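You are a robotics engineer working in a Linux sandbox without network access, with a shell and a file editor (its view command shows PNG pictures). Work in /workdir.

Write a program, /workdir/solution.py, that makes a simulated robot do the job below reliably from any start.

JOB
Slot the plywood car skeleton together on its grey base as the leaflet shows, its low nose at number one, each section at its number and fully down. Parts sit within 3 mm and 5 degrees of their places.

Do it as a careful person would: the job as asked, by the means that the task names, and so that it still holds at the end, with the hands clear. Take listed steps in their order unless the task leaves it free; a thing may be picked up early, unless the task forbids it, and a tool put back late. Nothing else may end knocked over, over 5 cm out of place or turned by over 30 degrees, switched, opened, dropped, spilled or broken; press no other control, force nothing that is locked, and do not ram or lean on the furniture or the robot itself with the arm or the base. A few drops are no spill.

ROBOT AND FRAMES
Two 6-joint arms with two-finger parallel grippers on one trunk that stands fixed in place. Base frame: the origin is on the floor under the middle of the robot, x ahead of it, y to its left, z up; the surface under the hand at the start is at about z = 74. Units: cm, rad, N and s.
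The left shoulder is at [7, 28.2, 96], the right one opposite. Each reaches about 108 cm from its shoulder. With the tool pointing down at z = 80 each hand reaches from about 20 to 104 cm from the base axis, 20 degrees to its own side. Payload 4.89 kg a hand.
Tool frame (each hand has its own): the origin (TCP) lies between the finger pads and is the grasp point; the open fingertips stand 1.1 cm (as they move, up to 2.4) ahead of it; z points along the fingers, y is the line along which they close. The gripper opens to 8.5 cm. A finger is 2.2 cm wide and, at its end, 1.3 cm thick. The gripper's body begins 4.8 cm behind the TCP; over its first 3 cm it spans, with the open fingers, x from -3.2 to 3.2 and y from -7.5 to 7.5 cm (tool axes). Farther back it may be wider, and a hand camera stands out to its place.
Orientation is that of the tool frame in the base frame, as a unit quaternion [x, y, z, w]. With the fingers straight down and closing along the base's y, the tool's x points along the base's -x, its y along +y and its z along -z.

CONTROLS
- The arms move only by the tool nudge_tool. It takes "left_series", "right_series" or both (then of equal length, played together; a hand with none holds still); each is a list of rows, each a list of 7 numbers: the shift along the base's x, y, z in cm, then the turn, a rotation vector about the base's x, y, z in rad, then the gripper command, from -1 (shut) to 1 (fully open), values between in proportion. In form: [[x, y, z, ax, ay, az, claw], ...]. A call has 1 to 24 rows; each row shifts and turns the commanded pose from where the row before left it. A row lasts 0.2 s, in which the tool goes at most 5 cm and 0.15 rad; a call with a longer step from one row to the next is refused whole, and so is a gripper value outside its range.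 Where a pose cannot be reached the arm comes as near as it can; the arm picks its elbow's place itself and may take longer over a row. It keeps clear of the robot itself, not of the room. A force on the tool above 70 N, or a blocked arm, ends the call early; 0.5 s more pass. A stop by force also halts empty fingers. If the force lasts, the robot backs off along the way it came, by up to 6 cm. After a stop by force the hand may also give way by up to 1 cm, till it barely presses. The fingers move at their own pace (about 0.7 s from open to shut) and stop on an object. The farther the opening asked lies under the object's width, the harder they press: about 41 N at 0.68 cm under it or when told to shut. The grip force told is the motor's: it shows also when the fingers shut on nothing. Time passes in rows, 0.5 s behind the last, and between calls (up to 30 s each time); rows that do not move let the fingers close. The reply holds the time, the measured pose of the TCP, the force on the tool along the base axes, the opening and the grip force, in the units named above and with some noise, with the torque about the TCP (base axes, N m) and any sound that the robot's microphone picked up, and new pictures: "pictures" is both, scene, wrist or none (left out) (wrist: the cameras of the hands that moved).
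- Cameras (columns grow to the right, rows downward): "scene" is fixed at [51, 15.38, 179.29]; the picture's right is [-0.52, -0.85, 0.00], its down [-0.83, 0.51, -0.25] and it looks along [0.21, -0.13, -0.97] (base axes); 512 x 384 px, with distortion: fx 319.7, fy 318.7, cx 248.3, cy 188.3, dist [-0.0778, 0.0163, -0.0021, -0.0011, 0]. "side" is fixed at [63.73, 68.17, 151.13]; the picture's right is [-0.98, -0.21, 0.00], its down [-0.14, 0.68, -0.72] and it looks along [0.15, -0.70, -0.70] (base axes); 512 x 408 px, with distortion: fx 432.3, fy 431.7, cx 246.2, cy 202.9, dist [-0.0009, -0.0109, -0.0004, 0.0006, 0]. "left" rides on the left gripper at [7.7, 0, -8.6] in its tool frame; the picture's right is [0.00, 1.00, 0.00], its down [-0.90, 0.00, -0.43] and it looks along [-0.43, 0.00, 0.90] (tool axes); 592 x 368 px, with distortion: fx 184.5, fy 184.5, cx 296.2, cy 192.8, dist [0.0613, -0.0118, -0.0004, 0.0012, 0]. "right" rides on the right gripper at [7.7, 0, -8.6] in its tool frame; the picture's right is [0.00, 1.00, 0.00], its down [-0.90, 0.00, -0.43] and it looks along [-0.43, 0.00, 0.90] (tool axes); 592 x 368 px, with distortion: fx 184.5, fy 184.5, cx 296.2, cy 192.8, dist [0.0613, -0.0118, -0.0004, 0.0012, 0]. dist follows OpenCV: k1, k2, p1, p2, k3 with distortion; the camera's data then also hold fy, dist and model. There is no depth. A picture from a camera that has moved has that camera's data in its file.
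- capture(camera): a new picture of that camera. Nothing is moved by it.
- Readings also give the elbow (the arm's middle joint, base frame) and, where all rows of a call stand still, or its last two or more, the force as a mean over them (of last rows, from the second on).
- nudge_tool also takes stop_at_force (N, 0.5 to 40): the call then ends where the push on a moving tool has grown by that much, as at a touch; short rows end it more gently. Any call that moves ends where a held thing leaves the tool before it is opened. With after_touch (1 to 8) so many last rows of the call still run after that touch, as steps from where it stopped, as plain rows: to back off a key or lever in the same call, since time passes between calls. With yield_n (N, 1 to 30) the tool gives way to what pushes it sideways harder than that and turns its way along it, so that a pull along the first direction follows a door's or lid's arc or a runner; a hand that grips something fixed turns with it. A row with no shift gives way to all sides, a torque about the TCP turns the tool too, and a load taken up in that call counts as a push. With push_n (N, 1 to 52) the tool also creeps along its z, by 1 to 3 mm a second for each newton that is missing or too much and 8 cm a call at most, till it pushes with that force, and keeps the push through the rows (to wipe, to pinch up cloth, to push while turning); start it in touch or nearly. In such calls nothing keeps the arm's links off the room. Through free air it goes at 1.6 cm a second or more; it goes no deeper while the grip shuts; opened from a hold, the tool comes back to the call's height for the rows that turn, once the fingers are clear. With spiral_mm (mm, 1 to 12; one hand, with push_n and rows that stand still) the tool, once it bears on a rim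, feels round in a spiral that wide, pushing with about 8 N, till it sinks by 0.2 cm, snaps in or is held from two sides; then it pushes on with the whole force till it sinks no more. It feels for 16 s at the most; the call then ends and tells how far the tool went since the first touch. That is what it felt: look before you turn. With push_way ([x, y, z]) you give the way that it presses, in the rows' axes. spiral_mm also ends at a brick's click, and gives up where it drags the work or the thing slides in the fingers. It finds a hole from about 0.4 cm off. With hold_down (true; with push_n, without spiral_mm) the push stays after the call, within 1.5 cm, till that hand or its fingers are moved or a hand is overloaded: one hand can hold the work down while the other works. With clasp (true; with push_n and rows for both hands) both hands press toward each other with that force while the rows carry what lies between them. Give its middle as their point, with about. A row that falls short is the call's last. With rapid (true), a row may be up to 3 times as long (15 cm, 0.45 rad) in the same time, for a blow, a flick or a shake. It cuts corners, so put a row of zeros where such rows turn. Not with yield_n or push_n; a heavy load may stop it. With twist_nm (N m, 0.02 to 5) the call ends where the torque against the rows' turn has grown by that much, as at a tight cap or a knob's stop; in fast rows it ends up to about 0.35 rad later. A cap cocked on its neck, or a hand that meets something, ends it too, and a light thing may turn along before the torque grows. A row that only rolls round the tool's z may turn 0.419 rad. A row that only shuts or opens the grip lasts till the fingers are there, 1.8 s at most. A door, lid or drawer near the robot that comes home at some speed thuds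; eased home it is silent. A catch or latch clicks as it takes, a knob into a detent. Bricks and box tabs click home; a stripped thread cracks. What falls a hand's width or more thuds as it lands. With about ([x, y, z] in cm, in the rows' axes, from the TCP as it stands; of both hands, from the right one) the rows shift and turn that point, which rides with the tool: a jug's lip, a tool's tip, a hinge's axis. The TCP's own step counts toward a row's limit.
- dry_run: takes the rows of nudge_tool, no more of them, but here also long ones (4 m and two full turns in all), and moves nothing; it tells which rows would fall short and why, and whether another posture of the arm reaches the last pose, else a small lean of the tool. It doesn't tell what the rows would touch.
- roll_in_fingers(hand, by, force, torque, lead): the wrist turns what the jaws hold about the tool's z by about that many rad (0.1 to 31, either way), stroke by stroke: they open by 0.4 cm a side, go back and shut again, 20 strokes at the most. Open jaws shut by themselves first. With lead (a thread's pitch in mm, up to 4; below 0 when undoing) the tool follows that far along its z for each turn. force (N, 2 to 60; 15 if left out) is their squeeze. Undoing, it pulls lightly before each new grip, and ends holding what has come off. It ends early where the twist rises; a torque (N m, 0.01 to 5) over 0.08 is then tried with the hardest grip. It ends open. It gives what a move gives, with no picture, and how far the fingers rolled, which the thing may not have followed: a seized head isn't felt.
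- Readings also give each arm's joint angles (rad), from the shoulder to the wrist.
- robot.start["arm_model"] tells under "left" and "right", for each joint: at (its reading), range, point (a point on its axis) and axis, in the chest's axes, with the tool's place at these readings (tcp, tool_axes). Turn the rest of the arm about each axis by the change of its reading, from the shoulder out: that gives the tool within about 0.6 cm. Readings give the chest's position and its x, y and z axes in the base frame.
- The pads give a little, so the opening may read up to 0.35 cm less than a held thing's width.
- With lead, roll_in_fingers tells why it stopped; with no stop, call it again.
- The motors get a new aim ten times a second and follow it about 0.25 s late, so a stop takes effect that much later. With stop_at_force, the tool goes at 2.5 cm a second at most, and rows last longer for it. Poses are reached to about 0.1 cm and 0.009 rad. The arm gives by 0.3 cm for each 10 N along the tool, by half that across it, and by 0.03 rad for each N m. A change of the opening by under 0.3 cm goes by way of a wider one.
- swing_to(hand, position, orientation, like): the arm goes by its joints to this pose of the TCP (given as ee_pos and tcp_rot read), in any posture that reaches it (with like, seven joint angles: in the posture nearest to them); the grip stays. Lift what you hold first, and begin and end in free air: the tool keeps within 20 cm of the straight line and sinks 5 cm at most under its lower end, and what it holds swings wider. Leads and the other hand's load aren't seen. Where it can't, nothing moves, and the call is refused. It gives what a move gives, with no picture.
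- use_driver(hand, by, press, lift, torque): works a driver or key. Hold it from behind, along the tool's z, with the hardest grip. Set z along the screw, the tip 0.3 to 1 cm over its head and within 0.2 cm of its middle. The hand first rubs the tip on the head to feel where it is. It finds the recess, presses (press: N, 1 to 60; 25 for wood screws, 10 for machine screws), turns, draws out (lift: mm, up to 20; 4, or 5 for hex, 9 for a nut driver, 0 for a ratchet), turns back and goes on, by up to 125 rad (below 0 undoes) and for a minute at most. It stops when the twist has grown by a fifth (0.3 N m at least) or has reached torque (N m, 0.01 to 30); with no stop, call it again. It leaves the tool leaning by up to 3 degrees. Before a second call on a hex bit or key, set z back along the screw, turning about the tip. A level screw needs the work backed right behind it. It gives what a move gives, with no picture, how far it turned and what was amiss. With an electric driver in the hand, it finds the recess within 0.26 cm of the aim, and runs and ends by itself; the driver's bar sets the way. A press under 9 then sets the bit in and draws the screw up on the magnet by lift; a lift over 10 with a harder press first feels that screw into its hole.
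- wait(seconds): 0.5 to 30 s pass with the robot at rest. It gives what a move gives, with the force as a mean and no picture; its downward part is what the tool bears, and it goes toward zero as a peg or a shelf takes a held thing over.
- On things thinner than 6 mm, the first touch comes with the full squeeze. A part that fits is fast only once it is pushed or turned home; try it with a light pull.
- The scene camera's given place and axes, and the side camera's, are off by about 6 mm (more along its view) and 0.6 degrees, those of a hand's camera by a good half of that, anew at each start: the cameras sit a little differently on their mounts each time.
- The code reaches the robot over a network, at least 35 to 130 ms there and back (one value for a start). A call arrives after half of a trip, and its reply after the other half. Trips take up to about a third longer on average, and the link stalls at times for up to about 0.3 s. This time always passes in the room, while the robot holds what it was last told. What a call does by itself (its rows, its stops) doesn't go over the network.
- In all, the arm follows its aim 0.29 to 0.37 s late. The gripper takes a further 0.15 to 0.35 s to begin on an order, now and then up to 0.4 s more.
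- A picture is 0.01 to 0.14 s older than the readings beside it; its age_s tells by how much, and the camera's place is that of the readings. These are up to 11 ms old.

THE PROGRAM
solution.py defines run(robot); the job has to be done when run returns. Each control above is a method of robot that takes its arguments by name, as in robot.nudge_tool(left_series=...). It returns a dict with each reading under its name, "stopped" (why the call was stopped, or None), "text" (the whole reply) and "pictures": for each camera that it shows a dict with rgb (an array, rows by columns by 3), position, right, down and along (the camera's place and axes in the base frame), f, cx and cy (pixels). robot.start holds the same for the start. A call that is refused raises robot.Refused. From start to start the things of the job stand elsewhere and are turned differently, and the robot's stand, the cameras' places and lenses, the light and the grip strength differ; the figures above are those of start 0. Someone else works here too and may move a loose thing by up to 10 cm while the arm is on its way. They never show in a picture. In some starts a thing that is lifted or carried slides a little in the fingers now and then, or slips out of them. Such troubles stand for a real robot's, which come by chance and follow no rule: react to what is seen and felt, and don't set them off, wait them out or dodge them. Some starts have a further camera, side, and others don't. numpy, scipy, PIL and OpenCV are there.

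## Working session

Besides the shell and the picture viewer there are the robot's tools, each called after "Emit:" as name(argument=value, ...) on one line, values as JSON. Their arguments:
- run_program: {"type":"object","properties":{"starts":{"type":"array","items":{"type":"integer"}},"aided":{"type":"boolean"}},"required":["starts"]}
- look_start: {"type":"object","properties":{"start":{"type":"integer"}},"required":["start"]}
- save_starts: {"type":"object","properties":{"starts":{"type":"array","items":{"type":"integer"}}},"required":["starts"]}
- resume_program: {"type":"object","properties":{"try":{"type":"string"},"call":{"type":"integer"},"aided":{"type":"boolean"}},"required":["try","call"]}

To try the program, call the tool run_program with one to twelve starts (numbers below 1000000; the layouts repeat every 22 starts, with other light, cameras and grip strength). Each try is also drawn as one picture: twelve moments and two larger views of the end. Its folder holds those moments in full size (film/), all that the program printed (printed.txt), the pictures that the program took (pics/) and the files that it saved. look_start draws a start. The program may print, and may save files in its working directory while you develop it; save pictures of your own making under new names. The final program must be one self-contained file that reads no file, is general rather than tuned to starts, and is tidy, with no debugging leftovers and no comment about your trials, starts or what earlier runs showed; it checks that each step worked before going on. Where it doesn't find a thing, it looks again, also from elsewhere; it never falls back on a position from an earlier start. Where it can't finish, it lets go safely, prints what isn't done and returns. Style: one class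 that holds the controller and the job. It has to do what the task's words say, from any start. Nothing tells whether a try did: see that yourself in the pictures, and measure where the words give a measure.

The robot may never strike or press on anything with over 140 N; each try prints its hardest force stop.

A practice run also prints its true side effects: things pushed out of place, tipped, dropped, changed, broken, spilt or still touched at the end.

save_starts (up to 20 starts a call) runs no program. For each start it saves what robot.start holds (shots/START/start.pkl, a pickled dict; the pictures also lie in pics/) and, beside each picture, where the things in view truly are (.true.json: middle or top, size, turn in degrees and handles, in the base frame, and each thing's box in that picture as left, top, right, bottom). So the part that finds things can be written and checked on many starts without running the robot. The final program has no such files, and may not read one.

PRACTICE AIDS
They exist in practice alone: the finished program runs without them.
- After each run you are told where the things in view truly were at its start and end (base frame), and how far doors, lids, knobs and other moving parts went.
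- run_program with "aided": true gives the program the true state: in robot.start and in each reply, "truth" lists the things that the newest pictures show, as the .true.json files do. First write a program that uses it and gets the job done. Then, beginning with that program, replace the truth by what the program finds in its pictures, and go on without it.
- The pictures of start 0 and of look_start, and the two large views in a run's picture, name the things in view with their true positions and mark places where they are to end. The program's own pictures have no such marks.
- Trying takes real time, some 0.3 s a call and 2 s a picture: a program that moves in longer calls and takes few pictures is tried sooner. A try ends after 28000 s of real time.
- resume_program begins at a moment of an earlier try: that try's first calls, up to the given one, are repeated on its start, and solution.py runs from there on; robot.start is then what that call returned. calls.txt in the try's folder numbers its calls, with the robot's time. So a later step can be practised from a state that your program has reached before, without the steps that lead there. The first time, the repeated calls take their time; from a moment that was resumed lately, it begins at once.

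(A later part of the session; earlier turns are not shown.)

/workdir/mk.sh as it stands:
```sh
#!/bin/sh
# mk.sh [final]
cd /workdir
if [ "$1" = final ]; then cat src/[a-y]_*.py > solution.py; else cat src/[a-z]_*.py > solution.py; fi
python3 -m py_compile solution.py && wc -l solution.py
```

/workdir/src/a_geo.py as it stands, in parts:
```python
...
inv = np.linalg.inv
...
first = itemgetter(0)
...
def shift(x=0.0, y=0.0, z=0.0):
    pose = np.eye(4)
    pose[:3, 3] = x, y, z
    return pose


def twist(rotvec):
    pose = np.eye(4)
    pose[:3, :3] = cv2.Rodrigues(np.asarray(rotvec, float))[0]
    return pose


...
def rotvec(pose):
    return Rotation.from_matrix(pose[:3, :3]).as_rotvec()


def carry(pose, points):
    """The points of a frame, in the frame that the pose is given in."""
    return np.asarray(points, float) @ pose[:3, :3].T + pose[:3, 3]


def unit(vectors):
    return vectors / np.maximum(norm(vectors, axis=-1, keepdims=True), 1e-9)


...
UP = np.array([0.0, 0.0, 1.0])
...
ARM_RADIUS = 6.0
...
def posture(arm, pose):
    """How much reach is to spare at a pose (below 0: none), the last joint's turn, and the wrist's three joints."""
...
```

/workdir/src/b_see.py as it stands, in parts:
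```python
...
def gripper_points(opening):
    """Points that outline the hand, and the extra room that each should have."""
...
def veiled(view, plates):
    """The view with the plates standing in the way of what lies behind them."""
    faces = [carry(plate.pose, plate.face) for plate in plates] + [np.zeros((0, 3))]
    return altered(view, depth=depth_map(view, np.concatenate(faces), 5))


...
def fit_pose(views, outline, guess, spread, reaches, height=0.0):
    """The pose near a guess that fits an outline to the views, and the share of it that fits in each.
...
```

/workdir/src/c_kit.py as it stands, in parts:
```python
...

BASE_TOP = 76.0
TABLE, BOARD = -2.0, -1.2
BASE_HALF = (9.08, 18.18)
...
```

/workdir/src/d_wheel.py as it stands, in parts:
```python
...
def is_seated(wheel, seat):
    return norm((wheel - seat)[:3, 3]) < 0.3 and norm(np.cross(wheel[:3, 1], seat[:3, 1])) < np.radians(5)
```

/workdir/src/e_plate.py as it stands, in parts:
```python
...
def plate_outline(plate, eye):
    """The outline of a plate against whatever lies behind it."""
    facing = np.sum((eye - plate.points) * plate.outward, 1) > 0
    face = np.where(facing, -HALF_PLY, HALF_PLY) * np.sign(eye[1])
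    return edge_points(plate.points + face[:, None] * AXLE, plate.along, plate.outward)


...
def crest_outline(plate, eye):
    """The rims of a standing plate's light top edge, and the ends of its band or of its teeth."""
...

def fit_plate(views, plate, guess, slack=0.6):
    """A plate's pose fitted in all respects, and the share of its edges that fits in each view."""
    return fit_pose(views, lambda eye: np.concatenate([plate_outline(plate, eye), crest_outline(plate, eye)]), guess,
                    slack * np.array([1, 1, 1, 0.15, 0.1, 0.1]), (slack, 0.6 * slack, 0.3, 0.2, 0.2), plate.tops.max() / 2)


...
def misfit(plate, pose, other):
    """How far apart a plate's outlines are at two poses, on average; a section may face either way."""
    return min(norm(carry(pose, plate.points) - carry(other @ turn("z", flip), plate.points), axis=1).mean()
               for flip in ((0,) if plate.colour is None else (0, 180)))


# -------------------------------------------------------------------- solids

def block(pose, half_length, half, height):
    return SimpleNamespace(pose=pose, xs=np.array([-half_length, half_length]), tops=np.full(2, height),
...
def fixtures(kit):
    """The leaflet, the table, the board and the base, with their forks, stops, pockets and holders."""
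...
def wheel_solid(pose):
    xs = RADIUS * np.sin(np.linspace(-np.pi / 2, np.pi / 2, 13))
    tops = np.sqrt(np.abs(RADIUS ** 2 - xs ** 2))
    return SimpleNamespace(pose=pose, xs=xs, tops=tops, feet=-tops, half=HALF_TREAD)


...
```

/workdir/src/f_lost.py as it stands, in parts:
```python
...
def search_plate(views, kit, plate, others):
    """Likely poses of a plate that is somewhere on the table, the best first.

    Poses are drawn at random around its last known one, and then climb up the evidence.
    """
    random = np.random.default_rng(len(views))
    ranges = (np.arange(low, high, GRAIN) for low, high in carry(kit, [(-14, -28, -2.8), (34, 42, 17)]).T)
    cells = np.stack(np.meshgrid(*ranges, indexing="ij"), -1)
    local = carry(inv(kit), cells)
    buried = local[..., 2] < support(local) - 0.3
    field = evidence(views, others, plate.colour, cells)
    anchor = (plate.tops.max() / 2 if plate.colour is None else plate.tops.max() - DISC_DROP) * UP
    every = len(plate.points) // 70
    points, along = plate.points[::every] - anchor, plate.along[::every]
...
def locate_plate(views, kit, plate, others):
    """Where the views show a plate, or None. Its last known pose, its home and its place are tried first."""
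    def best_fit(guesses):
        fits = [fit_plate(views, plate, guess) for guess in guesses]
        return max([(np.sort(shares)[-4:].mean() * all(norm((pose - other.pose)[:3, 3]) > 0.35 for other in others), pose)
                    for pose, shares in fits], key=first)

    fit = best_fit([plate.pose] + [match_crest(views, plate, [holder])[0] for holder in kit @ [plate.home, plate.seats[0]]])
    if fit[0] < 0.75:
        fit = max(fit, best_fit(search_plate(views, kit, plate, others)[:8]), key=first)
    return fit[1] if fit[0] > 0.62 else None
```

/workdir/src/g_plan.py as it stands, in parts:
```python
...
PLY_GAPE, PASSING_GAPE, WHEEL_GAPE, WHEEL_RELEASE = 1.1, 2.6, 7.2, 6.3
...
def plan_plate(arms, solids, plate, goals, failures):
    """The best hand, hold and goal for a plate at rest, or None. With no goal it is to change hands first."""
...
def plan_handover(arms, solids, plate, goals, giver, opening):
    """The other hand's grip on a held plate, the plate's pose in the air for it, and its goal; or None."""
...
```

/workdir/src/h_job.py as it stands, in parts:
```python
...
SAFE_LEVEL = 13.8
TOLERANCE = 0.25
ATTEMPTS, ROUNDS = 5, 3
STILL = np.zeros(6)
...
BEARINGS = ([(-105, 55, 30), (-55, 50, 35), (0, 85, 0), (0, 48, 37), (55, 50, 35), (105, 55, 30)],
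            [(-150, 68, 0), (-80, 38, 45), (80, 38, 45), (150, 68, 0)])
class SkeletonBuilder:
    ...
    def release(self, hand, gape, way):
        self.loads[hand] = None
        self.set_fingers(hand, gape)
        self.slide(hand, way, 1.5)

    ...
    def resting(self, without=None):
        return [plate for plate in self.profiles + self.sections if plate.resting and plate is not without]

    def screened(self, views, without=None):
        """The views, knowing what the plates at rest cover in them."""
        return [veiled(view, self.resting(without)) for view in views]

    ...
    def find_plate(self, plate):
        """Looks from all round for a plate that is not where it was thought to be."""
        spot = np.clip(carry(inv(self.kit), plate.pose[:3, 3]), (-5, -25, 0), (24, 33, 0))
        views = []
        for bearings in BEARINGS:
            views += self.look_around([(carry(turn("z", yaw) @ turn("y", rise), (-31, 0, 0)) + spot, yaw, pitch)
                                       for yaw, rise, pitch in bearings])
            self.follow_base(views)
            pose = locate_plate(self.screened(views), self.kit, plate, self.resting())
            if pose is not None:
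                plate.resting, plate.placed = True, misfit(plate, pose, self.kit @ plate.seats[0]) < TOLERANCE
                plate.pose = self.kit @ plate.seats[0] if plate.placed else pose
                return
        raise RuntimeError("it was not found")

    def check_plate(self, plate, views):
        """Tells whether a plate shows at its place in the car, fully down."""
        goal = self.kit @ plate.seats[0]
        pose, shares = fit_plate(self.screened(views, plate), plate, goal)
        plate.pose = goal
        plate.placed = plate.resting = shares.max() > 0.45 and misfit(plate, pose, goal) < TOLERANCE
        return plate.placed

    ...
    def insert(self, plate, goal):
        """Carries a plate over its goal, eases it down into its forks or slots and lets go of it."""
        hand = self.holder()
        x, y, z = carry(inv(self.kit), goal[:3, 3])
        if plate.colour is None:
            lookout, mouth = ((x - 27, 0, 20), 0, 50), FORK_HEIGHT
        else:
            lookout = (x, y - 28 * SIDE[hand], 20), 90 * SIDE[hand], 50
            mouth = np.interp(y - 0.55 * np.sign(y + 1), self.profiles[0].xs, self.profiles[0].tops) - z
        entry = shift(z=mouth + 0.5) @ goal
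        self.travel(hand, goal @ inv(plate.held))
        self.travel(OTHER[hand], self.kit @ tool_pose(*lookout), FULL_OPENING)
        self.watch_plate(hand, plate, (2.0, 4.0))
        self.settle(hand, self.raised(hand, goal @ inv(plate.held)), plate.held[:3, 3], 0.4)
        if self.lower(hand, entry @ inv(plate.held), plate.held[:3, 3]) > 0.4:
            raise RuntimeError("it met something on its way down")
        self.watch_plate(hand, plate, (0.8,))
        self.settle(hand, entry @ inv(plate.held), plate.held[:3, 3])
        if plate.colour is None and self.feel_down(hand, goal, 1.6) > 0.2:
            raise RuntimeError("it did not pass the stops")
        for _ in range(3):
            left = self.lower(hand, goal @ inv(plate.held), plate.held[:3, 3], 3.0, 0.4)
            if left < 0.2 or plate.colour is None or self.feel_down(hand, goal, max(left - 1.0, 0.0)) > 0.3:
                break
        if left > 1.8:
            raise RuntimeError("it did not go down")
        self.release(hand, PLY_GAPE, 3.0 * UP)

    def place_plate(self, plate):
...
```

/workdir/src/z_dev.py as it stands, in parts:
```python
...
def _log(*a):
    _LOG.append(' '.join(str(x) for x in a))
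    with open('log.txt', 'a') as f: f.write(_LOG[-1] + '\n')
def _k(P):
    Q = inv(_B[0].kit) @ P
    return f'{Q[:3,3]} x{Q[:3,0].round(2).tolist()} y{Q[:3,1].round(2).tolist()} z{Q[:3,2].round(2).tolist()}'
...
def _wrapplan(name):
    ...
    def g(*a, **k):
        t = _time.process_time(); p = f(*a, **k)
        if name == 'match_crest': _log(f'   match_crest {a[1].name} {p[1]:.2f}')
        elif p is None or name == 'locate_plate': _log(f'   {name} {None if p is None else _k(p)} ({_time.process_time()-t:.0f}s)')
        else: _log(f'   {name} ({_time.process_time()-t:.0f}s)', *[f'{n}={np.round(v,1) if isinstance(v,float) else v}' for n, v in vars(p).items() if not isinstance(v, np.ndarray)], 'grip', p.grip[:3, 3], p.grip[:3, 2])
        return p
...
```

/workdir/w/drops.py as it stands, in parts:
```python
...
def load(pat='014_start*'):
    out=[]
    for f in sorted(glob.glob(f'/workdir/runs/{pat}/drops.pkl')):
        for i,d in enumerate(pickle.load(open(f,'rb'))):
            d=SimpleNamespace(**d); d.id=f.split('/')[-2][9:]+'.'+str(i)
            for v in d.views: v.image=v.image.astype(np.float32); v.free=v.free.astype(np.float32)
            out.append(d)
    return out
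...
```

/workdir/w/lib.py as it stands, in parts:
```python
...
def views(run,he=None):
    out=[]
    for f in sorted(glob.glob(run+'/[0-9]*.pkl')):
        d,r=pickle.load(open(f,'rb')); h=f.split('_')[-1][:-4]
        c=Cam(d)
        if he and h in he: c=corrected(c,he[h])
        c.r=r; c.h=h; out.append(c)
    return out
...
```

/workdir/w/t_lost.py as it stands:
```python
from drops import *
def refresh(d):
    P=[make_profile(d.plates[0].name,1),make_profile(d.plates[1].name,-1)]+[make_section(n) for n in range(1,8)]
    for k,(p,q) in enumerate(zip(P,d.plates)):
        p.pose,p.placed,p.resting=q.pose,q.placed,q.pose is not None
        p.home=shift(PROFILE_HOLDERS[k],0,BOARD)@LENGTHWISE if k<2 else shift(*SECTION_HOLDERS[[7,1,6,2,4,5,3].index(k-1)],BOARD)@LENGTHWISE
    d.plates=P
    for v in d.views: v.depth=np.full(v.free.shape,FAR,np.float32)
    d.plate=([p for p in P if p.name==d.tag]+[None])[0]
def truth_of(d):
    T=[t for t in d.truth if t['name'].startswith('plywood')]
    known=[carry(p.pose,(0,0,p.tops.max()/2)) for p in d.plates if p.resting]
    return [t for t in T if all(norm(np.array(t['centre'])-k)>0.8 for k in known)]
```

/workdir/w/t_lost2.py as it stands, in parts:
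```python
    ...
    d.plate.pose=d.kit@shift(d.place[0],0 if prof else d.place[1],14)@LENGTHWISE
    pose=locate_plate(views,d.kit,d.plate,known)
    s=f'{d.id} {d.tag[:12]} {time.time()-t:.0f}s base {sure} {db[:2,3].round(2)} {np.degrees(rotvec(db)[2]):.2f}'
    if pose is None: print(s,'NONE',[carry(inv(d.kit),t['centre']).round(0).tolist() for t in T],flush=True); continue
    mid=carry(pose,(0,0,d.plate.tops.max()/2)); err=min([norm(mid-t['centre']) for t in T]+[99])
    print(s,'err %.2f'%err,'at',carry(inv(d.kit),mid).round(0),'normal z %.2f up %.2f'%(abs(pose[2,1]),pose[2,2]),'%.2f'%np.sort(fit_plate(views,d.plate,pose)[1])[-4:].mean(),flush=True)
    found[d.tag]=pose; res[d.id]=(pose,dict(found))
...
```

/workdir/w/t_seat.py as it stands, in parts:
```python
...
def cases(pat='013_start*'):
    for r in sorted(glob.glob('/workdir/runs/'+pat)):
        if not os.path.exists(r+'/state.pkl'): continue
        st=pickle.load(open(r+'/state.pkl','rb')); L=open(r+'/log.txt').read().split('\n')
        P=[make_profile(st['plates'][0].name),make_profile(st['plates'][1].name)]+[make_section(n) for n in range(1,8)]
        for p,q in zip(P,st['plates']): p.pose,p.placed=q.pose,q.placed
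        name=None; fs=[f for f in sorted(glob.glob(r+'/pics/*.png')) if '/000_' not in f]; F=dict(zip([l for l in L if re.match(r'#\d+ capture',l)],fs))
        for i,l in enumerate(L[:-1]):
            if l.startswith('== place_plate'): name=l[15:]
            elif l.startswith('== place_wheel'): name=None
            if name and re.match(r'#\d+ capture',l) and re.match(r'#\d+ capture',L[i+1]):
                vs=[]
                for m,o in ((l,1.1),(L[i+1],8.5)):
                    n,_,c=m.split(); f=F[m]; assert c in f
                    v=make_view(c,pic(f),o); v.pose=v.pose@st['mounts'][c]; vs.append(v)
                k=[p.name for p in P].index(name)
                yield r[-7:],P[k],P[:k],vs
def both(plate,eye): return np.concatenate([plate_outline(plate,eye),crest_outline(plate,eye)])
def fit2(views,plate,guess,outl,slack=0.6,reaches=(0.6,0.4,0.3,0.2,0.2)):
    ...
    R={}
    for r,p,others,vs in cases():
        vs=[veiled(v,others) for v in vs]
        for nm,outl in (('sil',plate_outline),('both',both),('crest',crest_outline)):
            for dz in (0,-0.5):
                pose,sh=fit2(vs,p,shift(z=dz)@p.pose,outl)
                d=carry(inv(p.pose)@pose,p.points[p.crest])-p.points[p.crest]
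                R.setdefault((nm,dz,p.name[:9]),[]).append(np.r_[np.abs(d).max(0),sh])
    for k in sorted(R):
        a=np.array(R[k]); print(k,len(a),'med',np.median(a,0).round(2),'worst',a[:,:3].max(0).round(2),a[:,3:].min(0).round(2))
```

```bash
cd /workdir && cat > w/sub.py <<'EOF'
def sub(path, old, new, count=1):
    path='/workdir/src/'+path; s=open(path).read(); assert old in s, (path, old[:70]); open(path,'w').write(s.replace(old,new,count))
EOF
cd w && python3 - <<'EOF'
from sub import sub
sub('e_plate.py','''def fit_plate(views, plate, guess, slack=0.6):
    """A plate's pose fitted in all respects, and the share of its edges that fits in each view."""
    return fit_pose(views, lambda eye: np.concatenate([plate_outline(plate, eye), crest_outline(plate, eye)]), guess,
''','''def fit_plate(views, plate, guess, slack=0.6, outlines=(plate_outline, crest_outline)):
    """A plate's pose fitted in all respects, and the share of its edges that fits in each view."""
    return fit_pose(views, lambda eye: np.concatenate([outline(plate, eye) for outline in outlines]), guess,
''')
sub('f_lost.py',"fit_plate(views, plate, guess) for guess","fit_plate(views, plate, guess, 0.6, [plate_outline]) for guess")
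sub('f_lost.py',"if fit[0] < 0.75:","if fit[0] < 0.72:")
sub('h_job.py','''            pose = locate_plate(self.screened(views), self.kit, plate, self.resting())
            if pose is not None:
                plate.resting, plate.placed = True, misfit(plate, pose, self.kit @ plate.seats[0]) < TOLERANCE
                plate.pose = self.kit @ plate.seats[0] if plate.placed else pose
                return
''','''            if self.check_plate(plate, views):
                return
            if (pose := locate_plate(self.screened(views), self.kit, plate, self.resting())) is not None:
                plate.pose, plate.resting = pose, True
                return
''')
sub('h_job.py','''        plate.pose = goal
        plate.placed = plate.resting = shares.max() > 0.45 and misfit(plate, pose, goal) < TOLERANCE
''','''        plate.placed = plate.resting = np.sort(shares)[-2:].mean() > 0.5 and misfit(plate, pose, goal) < TOLERANCE
        plate.pose = goal if plate.placed else plate.pose
''')
sub('h_job.py','''        self.release(hand, PLY_GAPE, 3.0 * UP)
''','''        plate.pose = goal
        self.release(hand, PLY_GAPE, 3.0 * UP)
''')
EOF
sed -i 's/fit_plate(views,d.plate,pose)\[1\]/fit_plate(views,d.plate,pose,0.3,[plate_outline])[1]/' t_lost2.py
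python3 - <<'EOF'
s=open('t_lost2.py').read()
s=s.replace("    pose=locate_plate","    g=d.kit@d.plate.seats[0]; cp,cs=fit_plate(views,d.plate,g)\n    pose=locate_plate").replace("base {sure} {db[:2,3].round(2)} {np.degrees(rotvec(db)[2]):.2f}","check {np.sort(cs)[-2:].mean():.2f} {misfit(d.plate,cp,g):.2f}")
open('t_lost2.py','w').write(s)
s=open('t_seat.py').read()
s=s.replace("st['plates'][0].name)","st['plates'][0].name,1)").replace("st['plates'][1].name)","st['plates'][1].name,-1)")
s=s[:s.index("def both")]+'''
R={}
for r,p,others,vs in cases():
    vs=[veiled(v,others) for v in vs]
    for dz in (0,-0.35,-1.5):
        g=shift(z=dz)@p.pose; pose,sh=fit_plate(vs,p,g)
        R.setdefault((dz,p.name[:9]),[]).append((misfit(p,pose,g),sh.mean()))
for k in sorted(R):
    a=np.array(R[k]); print(k,'misfit',np.percentile(a[:,0],(0,50,100)).round(2),'share',np.percentile(a[:,1],(0,50,100)).round(2),'pass',((a[:,0]<.25)&(a[:,1]>.5)).sum())
'''
open('t_seat.py','w').write(s)
EOF
(OMP_NUM_THREADS=1 python3 t_lost2.py 15,16,17,18,19,22 f1.pkl > l1.txt 2>&1 & OMP_NUM_THREADS=1 python3 t_lost2.py 23,24,25,26,27,28 f2.pkl > l2.txt 2>&1; wait; cat l1.txt l2.txt | sed 's/normal.*up//'); python3 t_seat.py
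```

```text
15.0 the near sid 26s check 0.18 0.32 NONE [[7.0, -0.0, 5.0]]
15.1 section 7 23s check 0.18 0.46 err 0.11 at [-4.  7.  1.]  0.17 0.85
15.2 section 4 41s check 0.25 0.29 err 0.10 at [7. 8. 9.]  0.94 0.82
16.0 the far side 29s check 0.21 0.25 err 0.03 at [8. 0. 1.]  0.42 0.80
16.1 the near sid 26s check 0.16 0.12 err 0.07 at [14.  0.  2.]  0.07 0.81
16.2 section 5 23s check 0.20 0.38 err 0.12 at [ 8. -0.  3.]  -0.06 0.75
16.3 section 4 25s check 0.18 0.57 err 0.08 at [5. 5. 4.]  0.16 0.84
17.0 the near sid 18s check 0.19 0.35 err 0.13 at [ 8. -0.  3.]  0.75 0.66
17.1 section 4 21s check 0.20 0.37 err 0.10 at [ 8. 21.  3.]  -0.02 0.82
18.0 the near sid 19s check 0.17 0.26 err 0.07 at [20.  0.  7.]  1.00 0.72
18.1 section 5 1s check 0.26 0.33 err 0.21 at [16. 29.  4.]  1.00 0.76
18.2 section 3 30s check 0.16 0.45 err 0.11 at [14.  0. -1.]  -0.00 0.80
19.2 section 2 33s check 0.15 0.40 NONE [[9.0, 29.0, 2.0]]
19.3 section 1 24s check 0.31 0.26 err 0.08 at [ 1. 15.  6.]  -0.31 0.83
23.2 section 3 30s check 0.17 0.59 err 0.10 at [ 5. 18.  4.]  0.82 0.85
23.3 section 4 34s check 0.31 0.30 err 0.15 at [30. 17.  0.]  -0.32 0.86
24.2 section 1 25s check 0.41 0.30 err 0.28 at [ 1. 15.  7.]  0.37 0.74
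24.3 section 7 32s check 0.28 0.34 NONE [[-133.0, 33.0, -72.0]]
24.4 section 4 35s check 0.23 0.42 NONE [[16.0, 31.0, 4.0]]
25.2 section 1 20s check 0.19 0.37 err 0.12 at [ 1. 21.  2.]  0.95 0.74
25.3 section 5 27s check 0.38 0.30 err 28.52 at [30.  4.  2.]  -0.06 0.67
26.0 the far side 16s check 0.32 0.18 err 0.04 at [4. 0. 6.]  0.92 0.84
26.1 the near sid 16s check 0.19 0.19 NONE [[5.0, 0.0, 6.0]]
26.2 section 1 30s check 0.20 0.36 NONE [[-60.0, 15.0, -76.0]]
26.3 section 6 33s check 0.15 0.19 err 0.14 at [-3.  5.  1.]  -0.08 0.87
27.0 the far side 31s check 0.31 0.70 err 0.03 at [ 3. -0.  9.]  1.00 0.77
27.1 the near sid 24s check 0.16 0.14 err 0.06 at [-4. -0.  3.]  -0.00 0.81
27.2 section 1 19s check 0.16 0.31 err 0.19 at [-4. 29.  2.]  0.54 0.83
27.3 section 6 1s check 0.30 0.07 err 0.12 at [ 2. 29.  4.]  1.00 0.81
28.0 the far side 1s check 0.81 0.08 err 0.03 at [4. 0. 6.]  1.00 0.78
28.1 the near sid 1s check 0.17 0.12 err 0.10 at [21.  0.  5.]  1.00 0.78
28.2 section 6 16s check 0.14 0.45 err 0.10 at [ 2. 21.  1.]  0.34 0.81
28.3 section 1 14s check 0.23 0.42 err 0.08 at [-1. 26.  1.]  -0.15 0.78
(-1.5, 'section 1') misfit [0.49 1.07 1.42] share [0.36 0.44 0.5 ] pass 0
(-1.5, 'section 2') misfit [0.17 0.5  0.83] share [0.41 0.49 0.58] pass 1
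(-1.5, 'section 3') misfit [0.1  0.26 0.62] share [0.55 0.58 0.62] pass 5
(-1.5, 'section 4') misfit [0.08 0.28 0.51] share [0.53 0.56 0.64] pass 5
(-1.5, 'section 5') misfit [0.07 0.18 0.65] share [0.54 0.58 0.61] pass 9
(-1.5, 'section 6') misfit [0.06 0.13 0.32] share [0.41 0.51 0.54] pass 6
(-1.5, 'section 7') misfit [0.07 0.14 0.57] share [0.33 0.43 0.46] pass 0
(-1.5, 'the far s') misfit [0.17 0.35 0.82] share [0.48 0.56 0.6 ] pass 3
(-1.5, 'the near ') misfit [0.17 0.31 0.79] share [0.37 0.56 0.6 ] pass 3
(-0.35, 'section 1') misfit [0.26 0.32 0.5 ] share [0.65 0.71 0.75] pass 0
(-0.35, 'section 2') misfit [0.38 0.45 0.5 ] share [0.72 0.76 0.8 ] pass 0
(-0.35, 'section 3') misfit [0.31 0.35 0.4 ] share [0.72 0.85 0.88] pass 0
(-0.35, 'section 4') misfit [0.28 0.34 0.38] share [0.84 0.94 0.96] pass 0
(-0.35, 'section 5') misfit [0.31 0.44 0.49] share [0.78 0.93 0.97] pass 0
(-0.35, 'section 6') misfit [0.4  0.42 0.47] share [0.74 0.79 0.83] pass 0
(-0.35, 'section 7') misfit [0.31 0.44 0.49] share [0.66 0.73 0.85] pass 0
(-0.35, 'the far s') misfit [0.41 0.46 0.54] share [0.66 0.75 0.79] pass 0
(-0.35, 'the near ') misfit [0.39 0.45 0.68] share [0.56 0.72 0.77] pass 0
(0, 'section 1') misfit [0.09 0.15 0.25] share [0.66 0.71 0.75] pass 10
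(0, 'section 2') misfit [0.06 0.12 0.18] share [0.74 0.77 0.8 ] pass 11
(0, 'section 3') misfit [0.04 0.1  0.22] share [0.71 0.84 0.87] pass 11
(0, 'section 4') misfit [0.05 0.13 0.25] share [0.85 0.93 0.95] pass 11
(0, 'section 5') misfit [0.09 0.13 0.16] share [0.8  0.93 0.97] pass 11
(0, 'section 6') misfit [0.05 0.11 0.15] share [0.74 0.79 0.84] pass 11
(0, 'section 7') misfit [0.04 0.11 0.18] share [0.69 0.74 0.85] pass 11
(0, 'the far s') misfit [0.09 0.14 0.24] share [0.66 0.74 0.79] pass 11
(0, 'the near ') misfit [0.09 0.13 0.22] share [0.6  0.73 0.77] pass 11
```

```bash
cd /workdir/w && python3 - <<'EOF'
from sub import sub
sub('e_plate.py','''

# -------------------------------------------------------------------- solids''','''

def sits_at(views, plate, goal):
    """Whether the views show a plate at its goal, rather than somewhere above it."""
    fits = [fit_plate(views, plate, shift(z=rise) @ goal, 0.6 + rise / 3) for rise in (0.0, 0.9, 1.8)]
    share, pose = max([(np.sort(shares)[-2:].mean(), pose) for pose, shares in fits], key=first)
    return share > 0.55 and misfit(plate, pose, goal) < TOLERANCE


# -------------------------------------------------------------------- solids''')
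sub('h_job.py',"TOLERANCE = 0.25\n","")
sub('c_kit.py',"BASE_TOP = 76.0\n","TOLERANCE = 0.28\nBASE_TOP = 76.0\n")
sub('d_wheel.py',"[:3, 3]) < 0.3 and","[:3, 3]) < TOLERANCE and")
sub('h_job.py','''        pose, shares = fit_plate(self.screened(views, plate), plate, goal)
        plate.placed = plate.resting = np.sort(shares)[-2:].mean() > 0.5 and misfit(plate, pose, goal) < TOLERANCE
''','''        plate.placed = plate.resting = sits_at(self.screened(views, plate), plate, goal)
''')
sub('f_lost.py','''"""Where the views show a plate, or None. Its last known pose, its home and its place are tried first."""''','''"""How well the views show a plate at best, and where. Its last pose, its home and its place are tried first."""''')
sub('f_lost.py','''    if fit[0] < 0.72:
        fit = max(fit, best_fit(search_plate(views, kit, plate, others)[:8]), key=first)
    return fit[1] if fit[0] > 0.62 else None
''','''    return fit if fit[0] > 0.72 else max(fit, best_fit(search_plate(views, kit, plate, others)[:8]), key=first)
''')
sub('f_lost.py',"np.random.default_rng(len(views))","np.random.default_rng(int(views[-1].image.sum()))")
sub('h_job.py','''        for bearings in BEARINGS:
''','''        for bearings, enough in zip(BEARINGS, (0.72, 0.62)):
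''')
sub('h_job.py','''            if (pose := locate_plate(self.screened(views), self.kit, plate, self.resting())) is not None:
''','''            score, pose = locate_plate(self.screened(views), self.kit, plate, self.resting())
            if score > enough:
''')
sub('z_dev.py','''        elif p is None or name == 'locate_plate': _log(f'   {name} {None if p is None else _k(p)} ({_time.process_time()-t:.0f}s)')''','''        elif name == 'locate_plate': _log(f'   {name} {p[0]:.2f} {_k(p[1])} ({_time.process_time()-t:.0f}s)')
        elif p is None: _log(f'   {name} None ({_time.process_time()-t:.0f}s)')''')
s=open('t_seat.py').read()
s=s[:s.index("\nR={}")]+'''
R={}
for r,p,others,vs in cases():
    vs=[veiled(v,others) for v in vs]; L=p.xs[-1]
    for nm,off in (('ok',shift()),('.4',shift(z=-.4)),('1.5',shift(z=-1.5)),('2.6',shift(z=-2.6)),('end1',shift(L)@twist((0,-1/2/L,0))@shift(-L)),('end2.6',shift(L)@twist((0,-2.6/2/L,0))@shift(-L))):
        R.setdefault(nm,{}).setdefault(p.name[4:9],[]).append(sits_at(vs,p,p.pose@off))
for k in R: print(k,{n:int(sum(v)) for n,v in R[k].items()})
'''
open('t_seat.py','w').write(s)
EOF
cat > t_plan2.py <<'EOF'
from t_lost import *
F={**pickle.load(open('f1.pkl','rb')),**pickle.load(open('f2.pkl','rb'))}
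for d in load():
    if d.id not in F or d.id=='25.3': continue
    refresh(d); pose,found=F[d.id]
    for p in d.plates:
        if p.name in found: p.pose,p.resting=found[p.name],True
    P=d.plate; others=[p for p in d.plates if p.resting and p is not P]
    solids=fixtures(d.kit)+others+[wheel_solid(w) for w in d.loose]
    goals=list(d.kit@P.seats); t=time.time()
    plan=plan_plate(d.arms,solids,P,goals,[])
    s=f'{d.id} {d.tag[:12]} n_z {abs(pose[2,1]):.2f} up {pose[2,2]:.2f} h {carry(inv(d.kit)@pose,(0,0,4))[2]:.1f} {time.time()-t:.0f}s'
    if plan is None: print(s,'NO GRIP',flush=True); continue
    s+=f' {plan.hand} cost {plan.cost:.1f} w {plan.width:.1f} gape {plan.gape:.1f} tcp {plan.grip[:3,3].round(1)} down {(pose@plan.pick)[2,2]:.2f}'
    if plan.goal is None:
        P.held=inv(plan.grip); t=time.time(); h=plan_handover(d.arms,solids,P,goals,plan.hand,plan.width)
        s+=f' HANDOVER {time.time()-t:.0f}s '+('NONE' if h is None else f'{h.grip[:3,3].round(1)} g{(h.pose@plan.grip)[:3,2].round(1)} t{(h.pose@h.grip)[:3,2].round(1)}')
    print(s,flush=True)
EOF
(OMP_NUM_THREADS=1 python3 t_seat.py > l1.txt 2>&1 & OMP_NUM_THREADS=1 timeout 560 python3 t_plan2.py > l2.txt 2>&1; wait; cat l1.txt l2.txt)
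```

```text
ok {'far s': 11, 'near ': 11, 'ion 1': 11, 'ion 2': 11, 'ion 3': 11, 'ion 4': 11, 'ion 5': 11, 'ion 6': 11, 'ion 7': 11}
.4 {'far s': 0, 'near ': 0, 'ion 1': 0, 'ion 2': 0, 'ion 3': 0, 'ion 4': 0, 'ion 5': 0, 'ion 6': 0, 'ion 7': 0}
1.5 {'far s': 0, 'near ': 0, 'ion 1': 0, 'ion 2': 0, 'ion 3': 0, 'ion 4': 0, 'ion 5': 0, 'ion 6': 0, 'ion 7': 0}
2.6 {'far s': 0, 'near ': 0, 'ion 1': 0, 'ion 2': 0, 'ion 3': 0, 'ion 4': 0, 'ion 5': 0, 'ion 6': 0, 'ion 7': 0}
end1 {'far s': 0, 'near ': 0, 'ion 1': 0, 'ion 2': 0, 'ion 3': 0, 'ion 4': 0, 'ion 5': 0, 'ion 6': 0, 'ion 7': 0}
end2.6 {'far s': 0, 'near ': 0, 'ion 1': 0, 'ion 2': 0, 'ion 3': 0, 'ion 4': 0, 'ion 5': 0, 'ion 6': 0, 'ion 7': 0}
Traceback (most recent call last):
  File "/workdir/w/t_plan2.py", line 11, in <module>
    plan=plan_plate(d.arms,solids,P,goals,[])
  File "/workdir/src/g_plan.py", line 122, in plan_plate
    return cheapest(options, crowding)[1]
           ~~~~~~~~^^^^^^^^^^^^^^^^^^^
  File "/workdir/src/g_plan.py", line 26, in cheapest
    best = min(best, (cost + further_cost(option), option), key=first)
                             ~~~~~~~~~~~~^^^^^^^^
  File "/workdir/src/g_plan.py", line 112, in crowding
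    cost = room_cost([arm_cloud(arm, pick, plan.gape)], [plate] + solids, 0.35)
                      ^^^^^^^^^
NameError: name 'arm_cloud' is not defined
```

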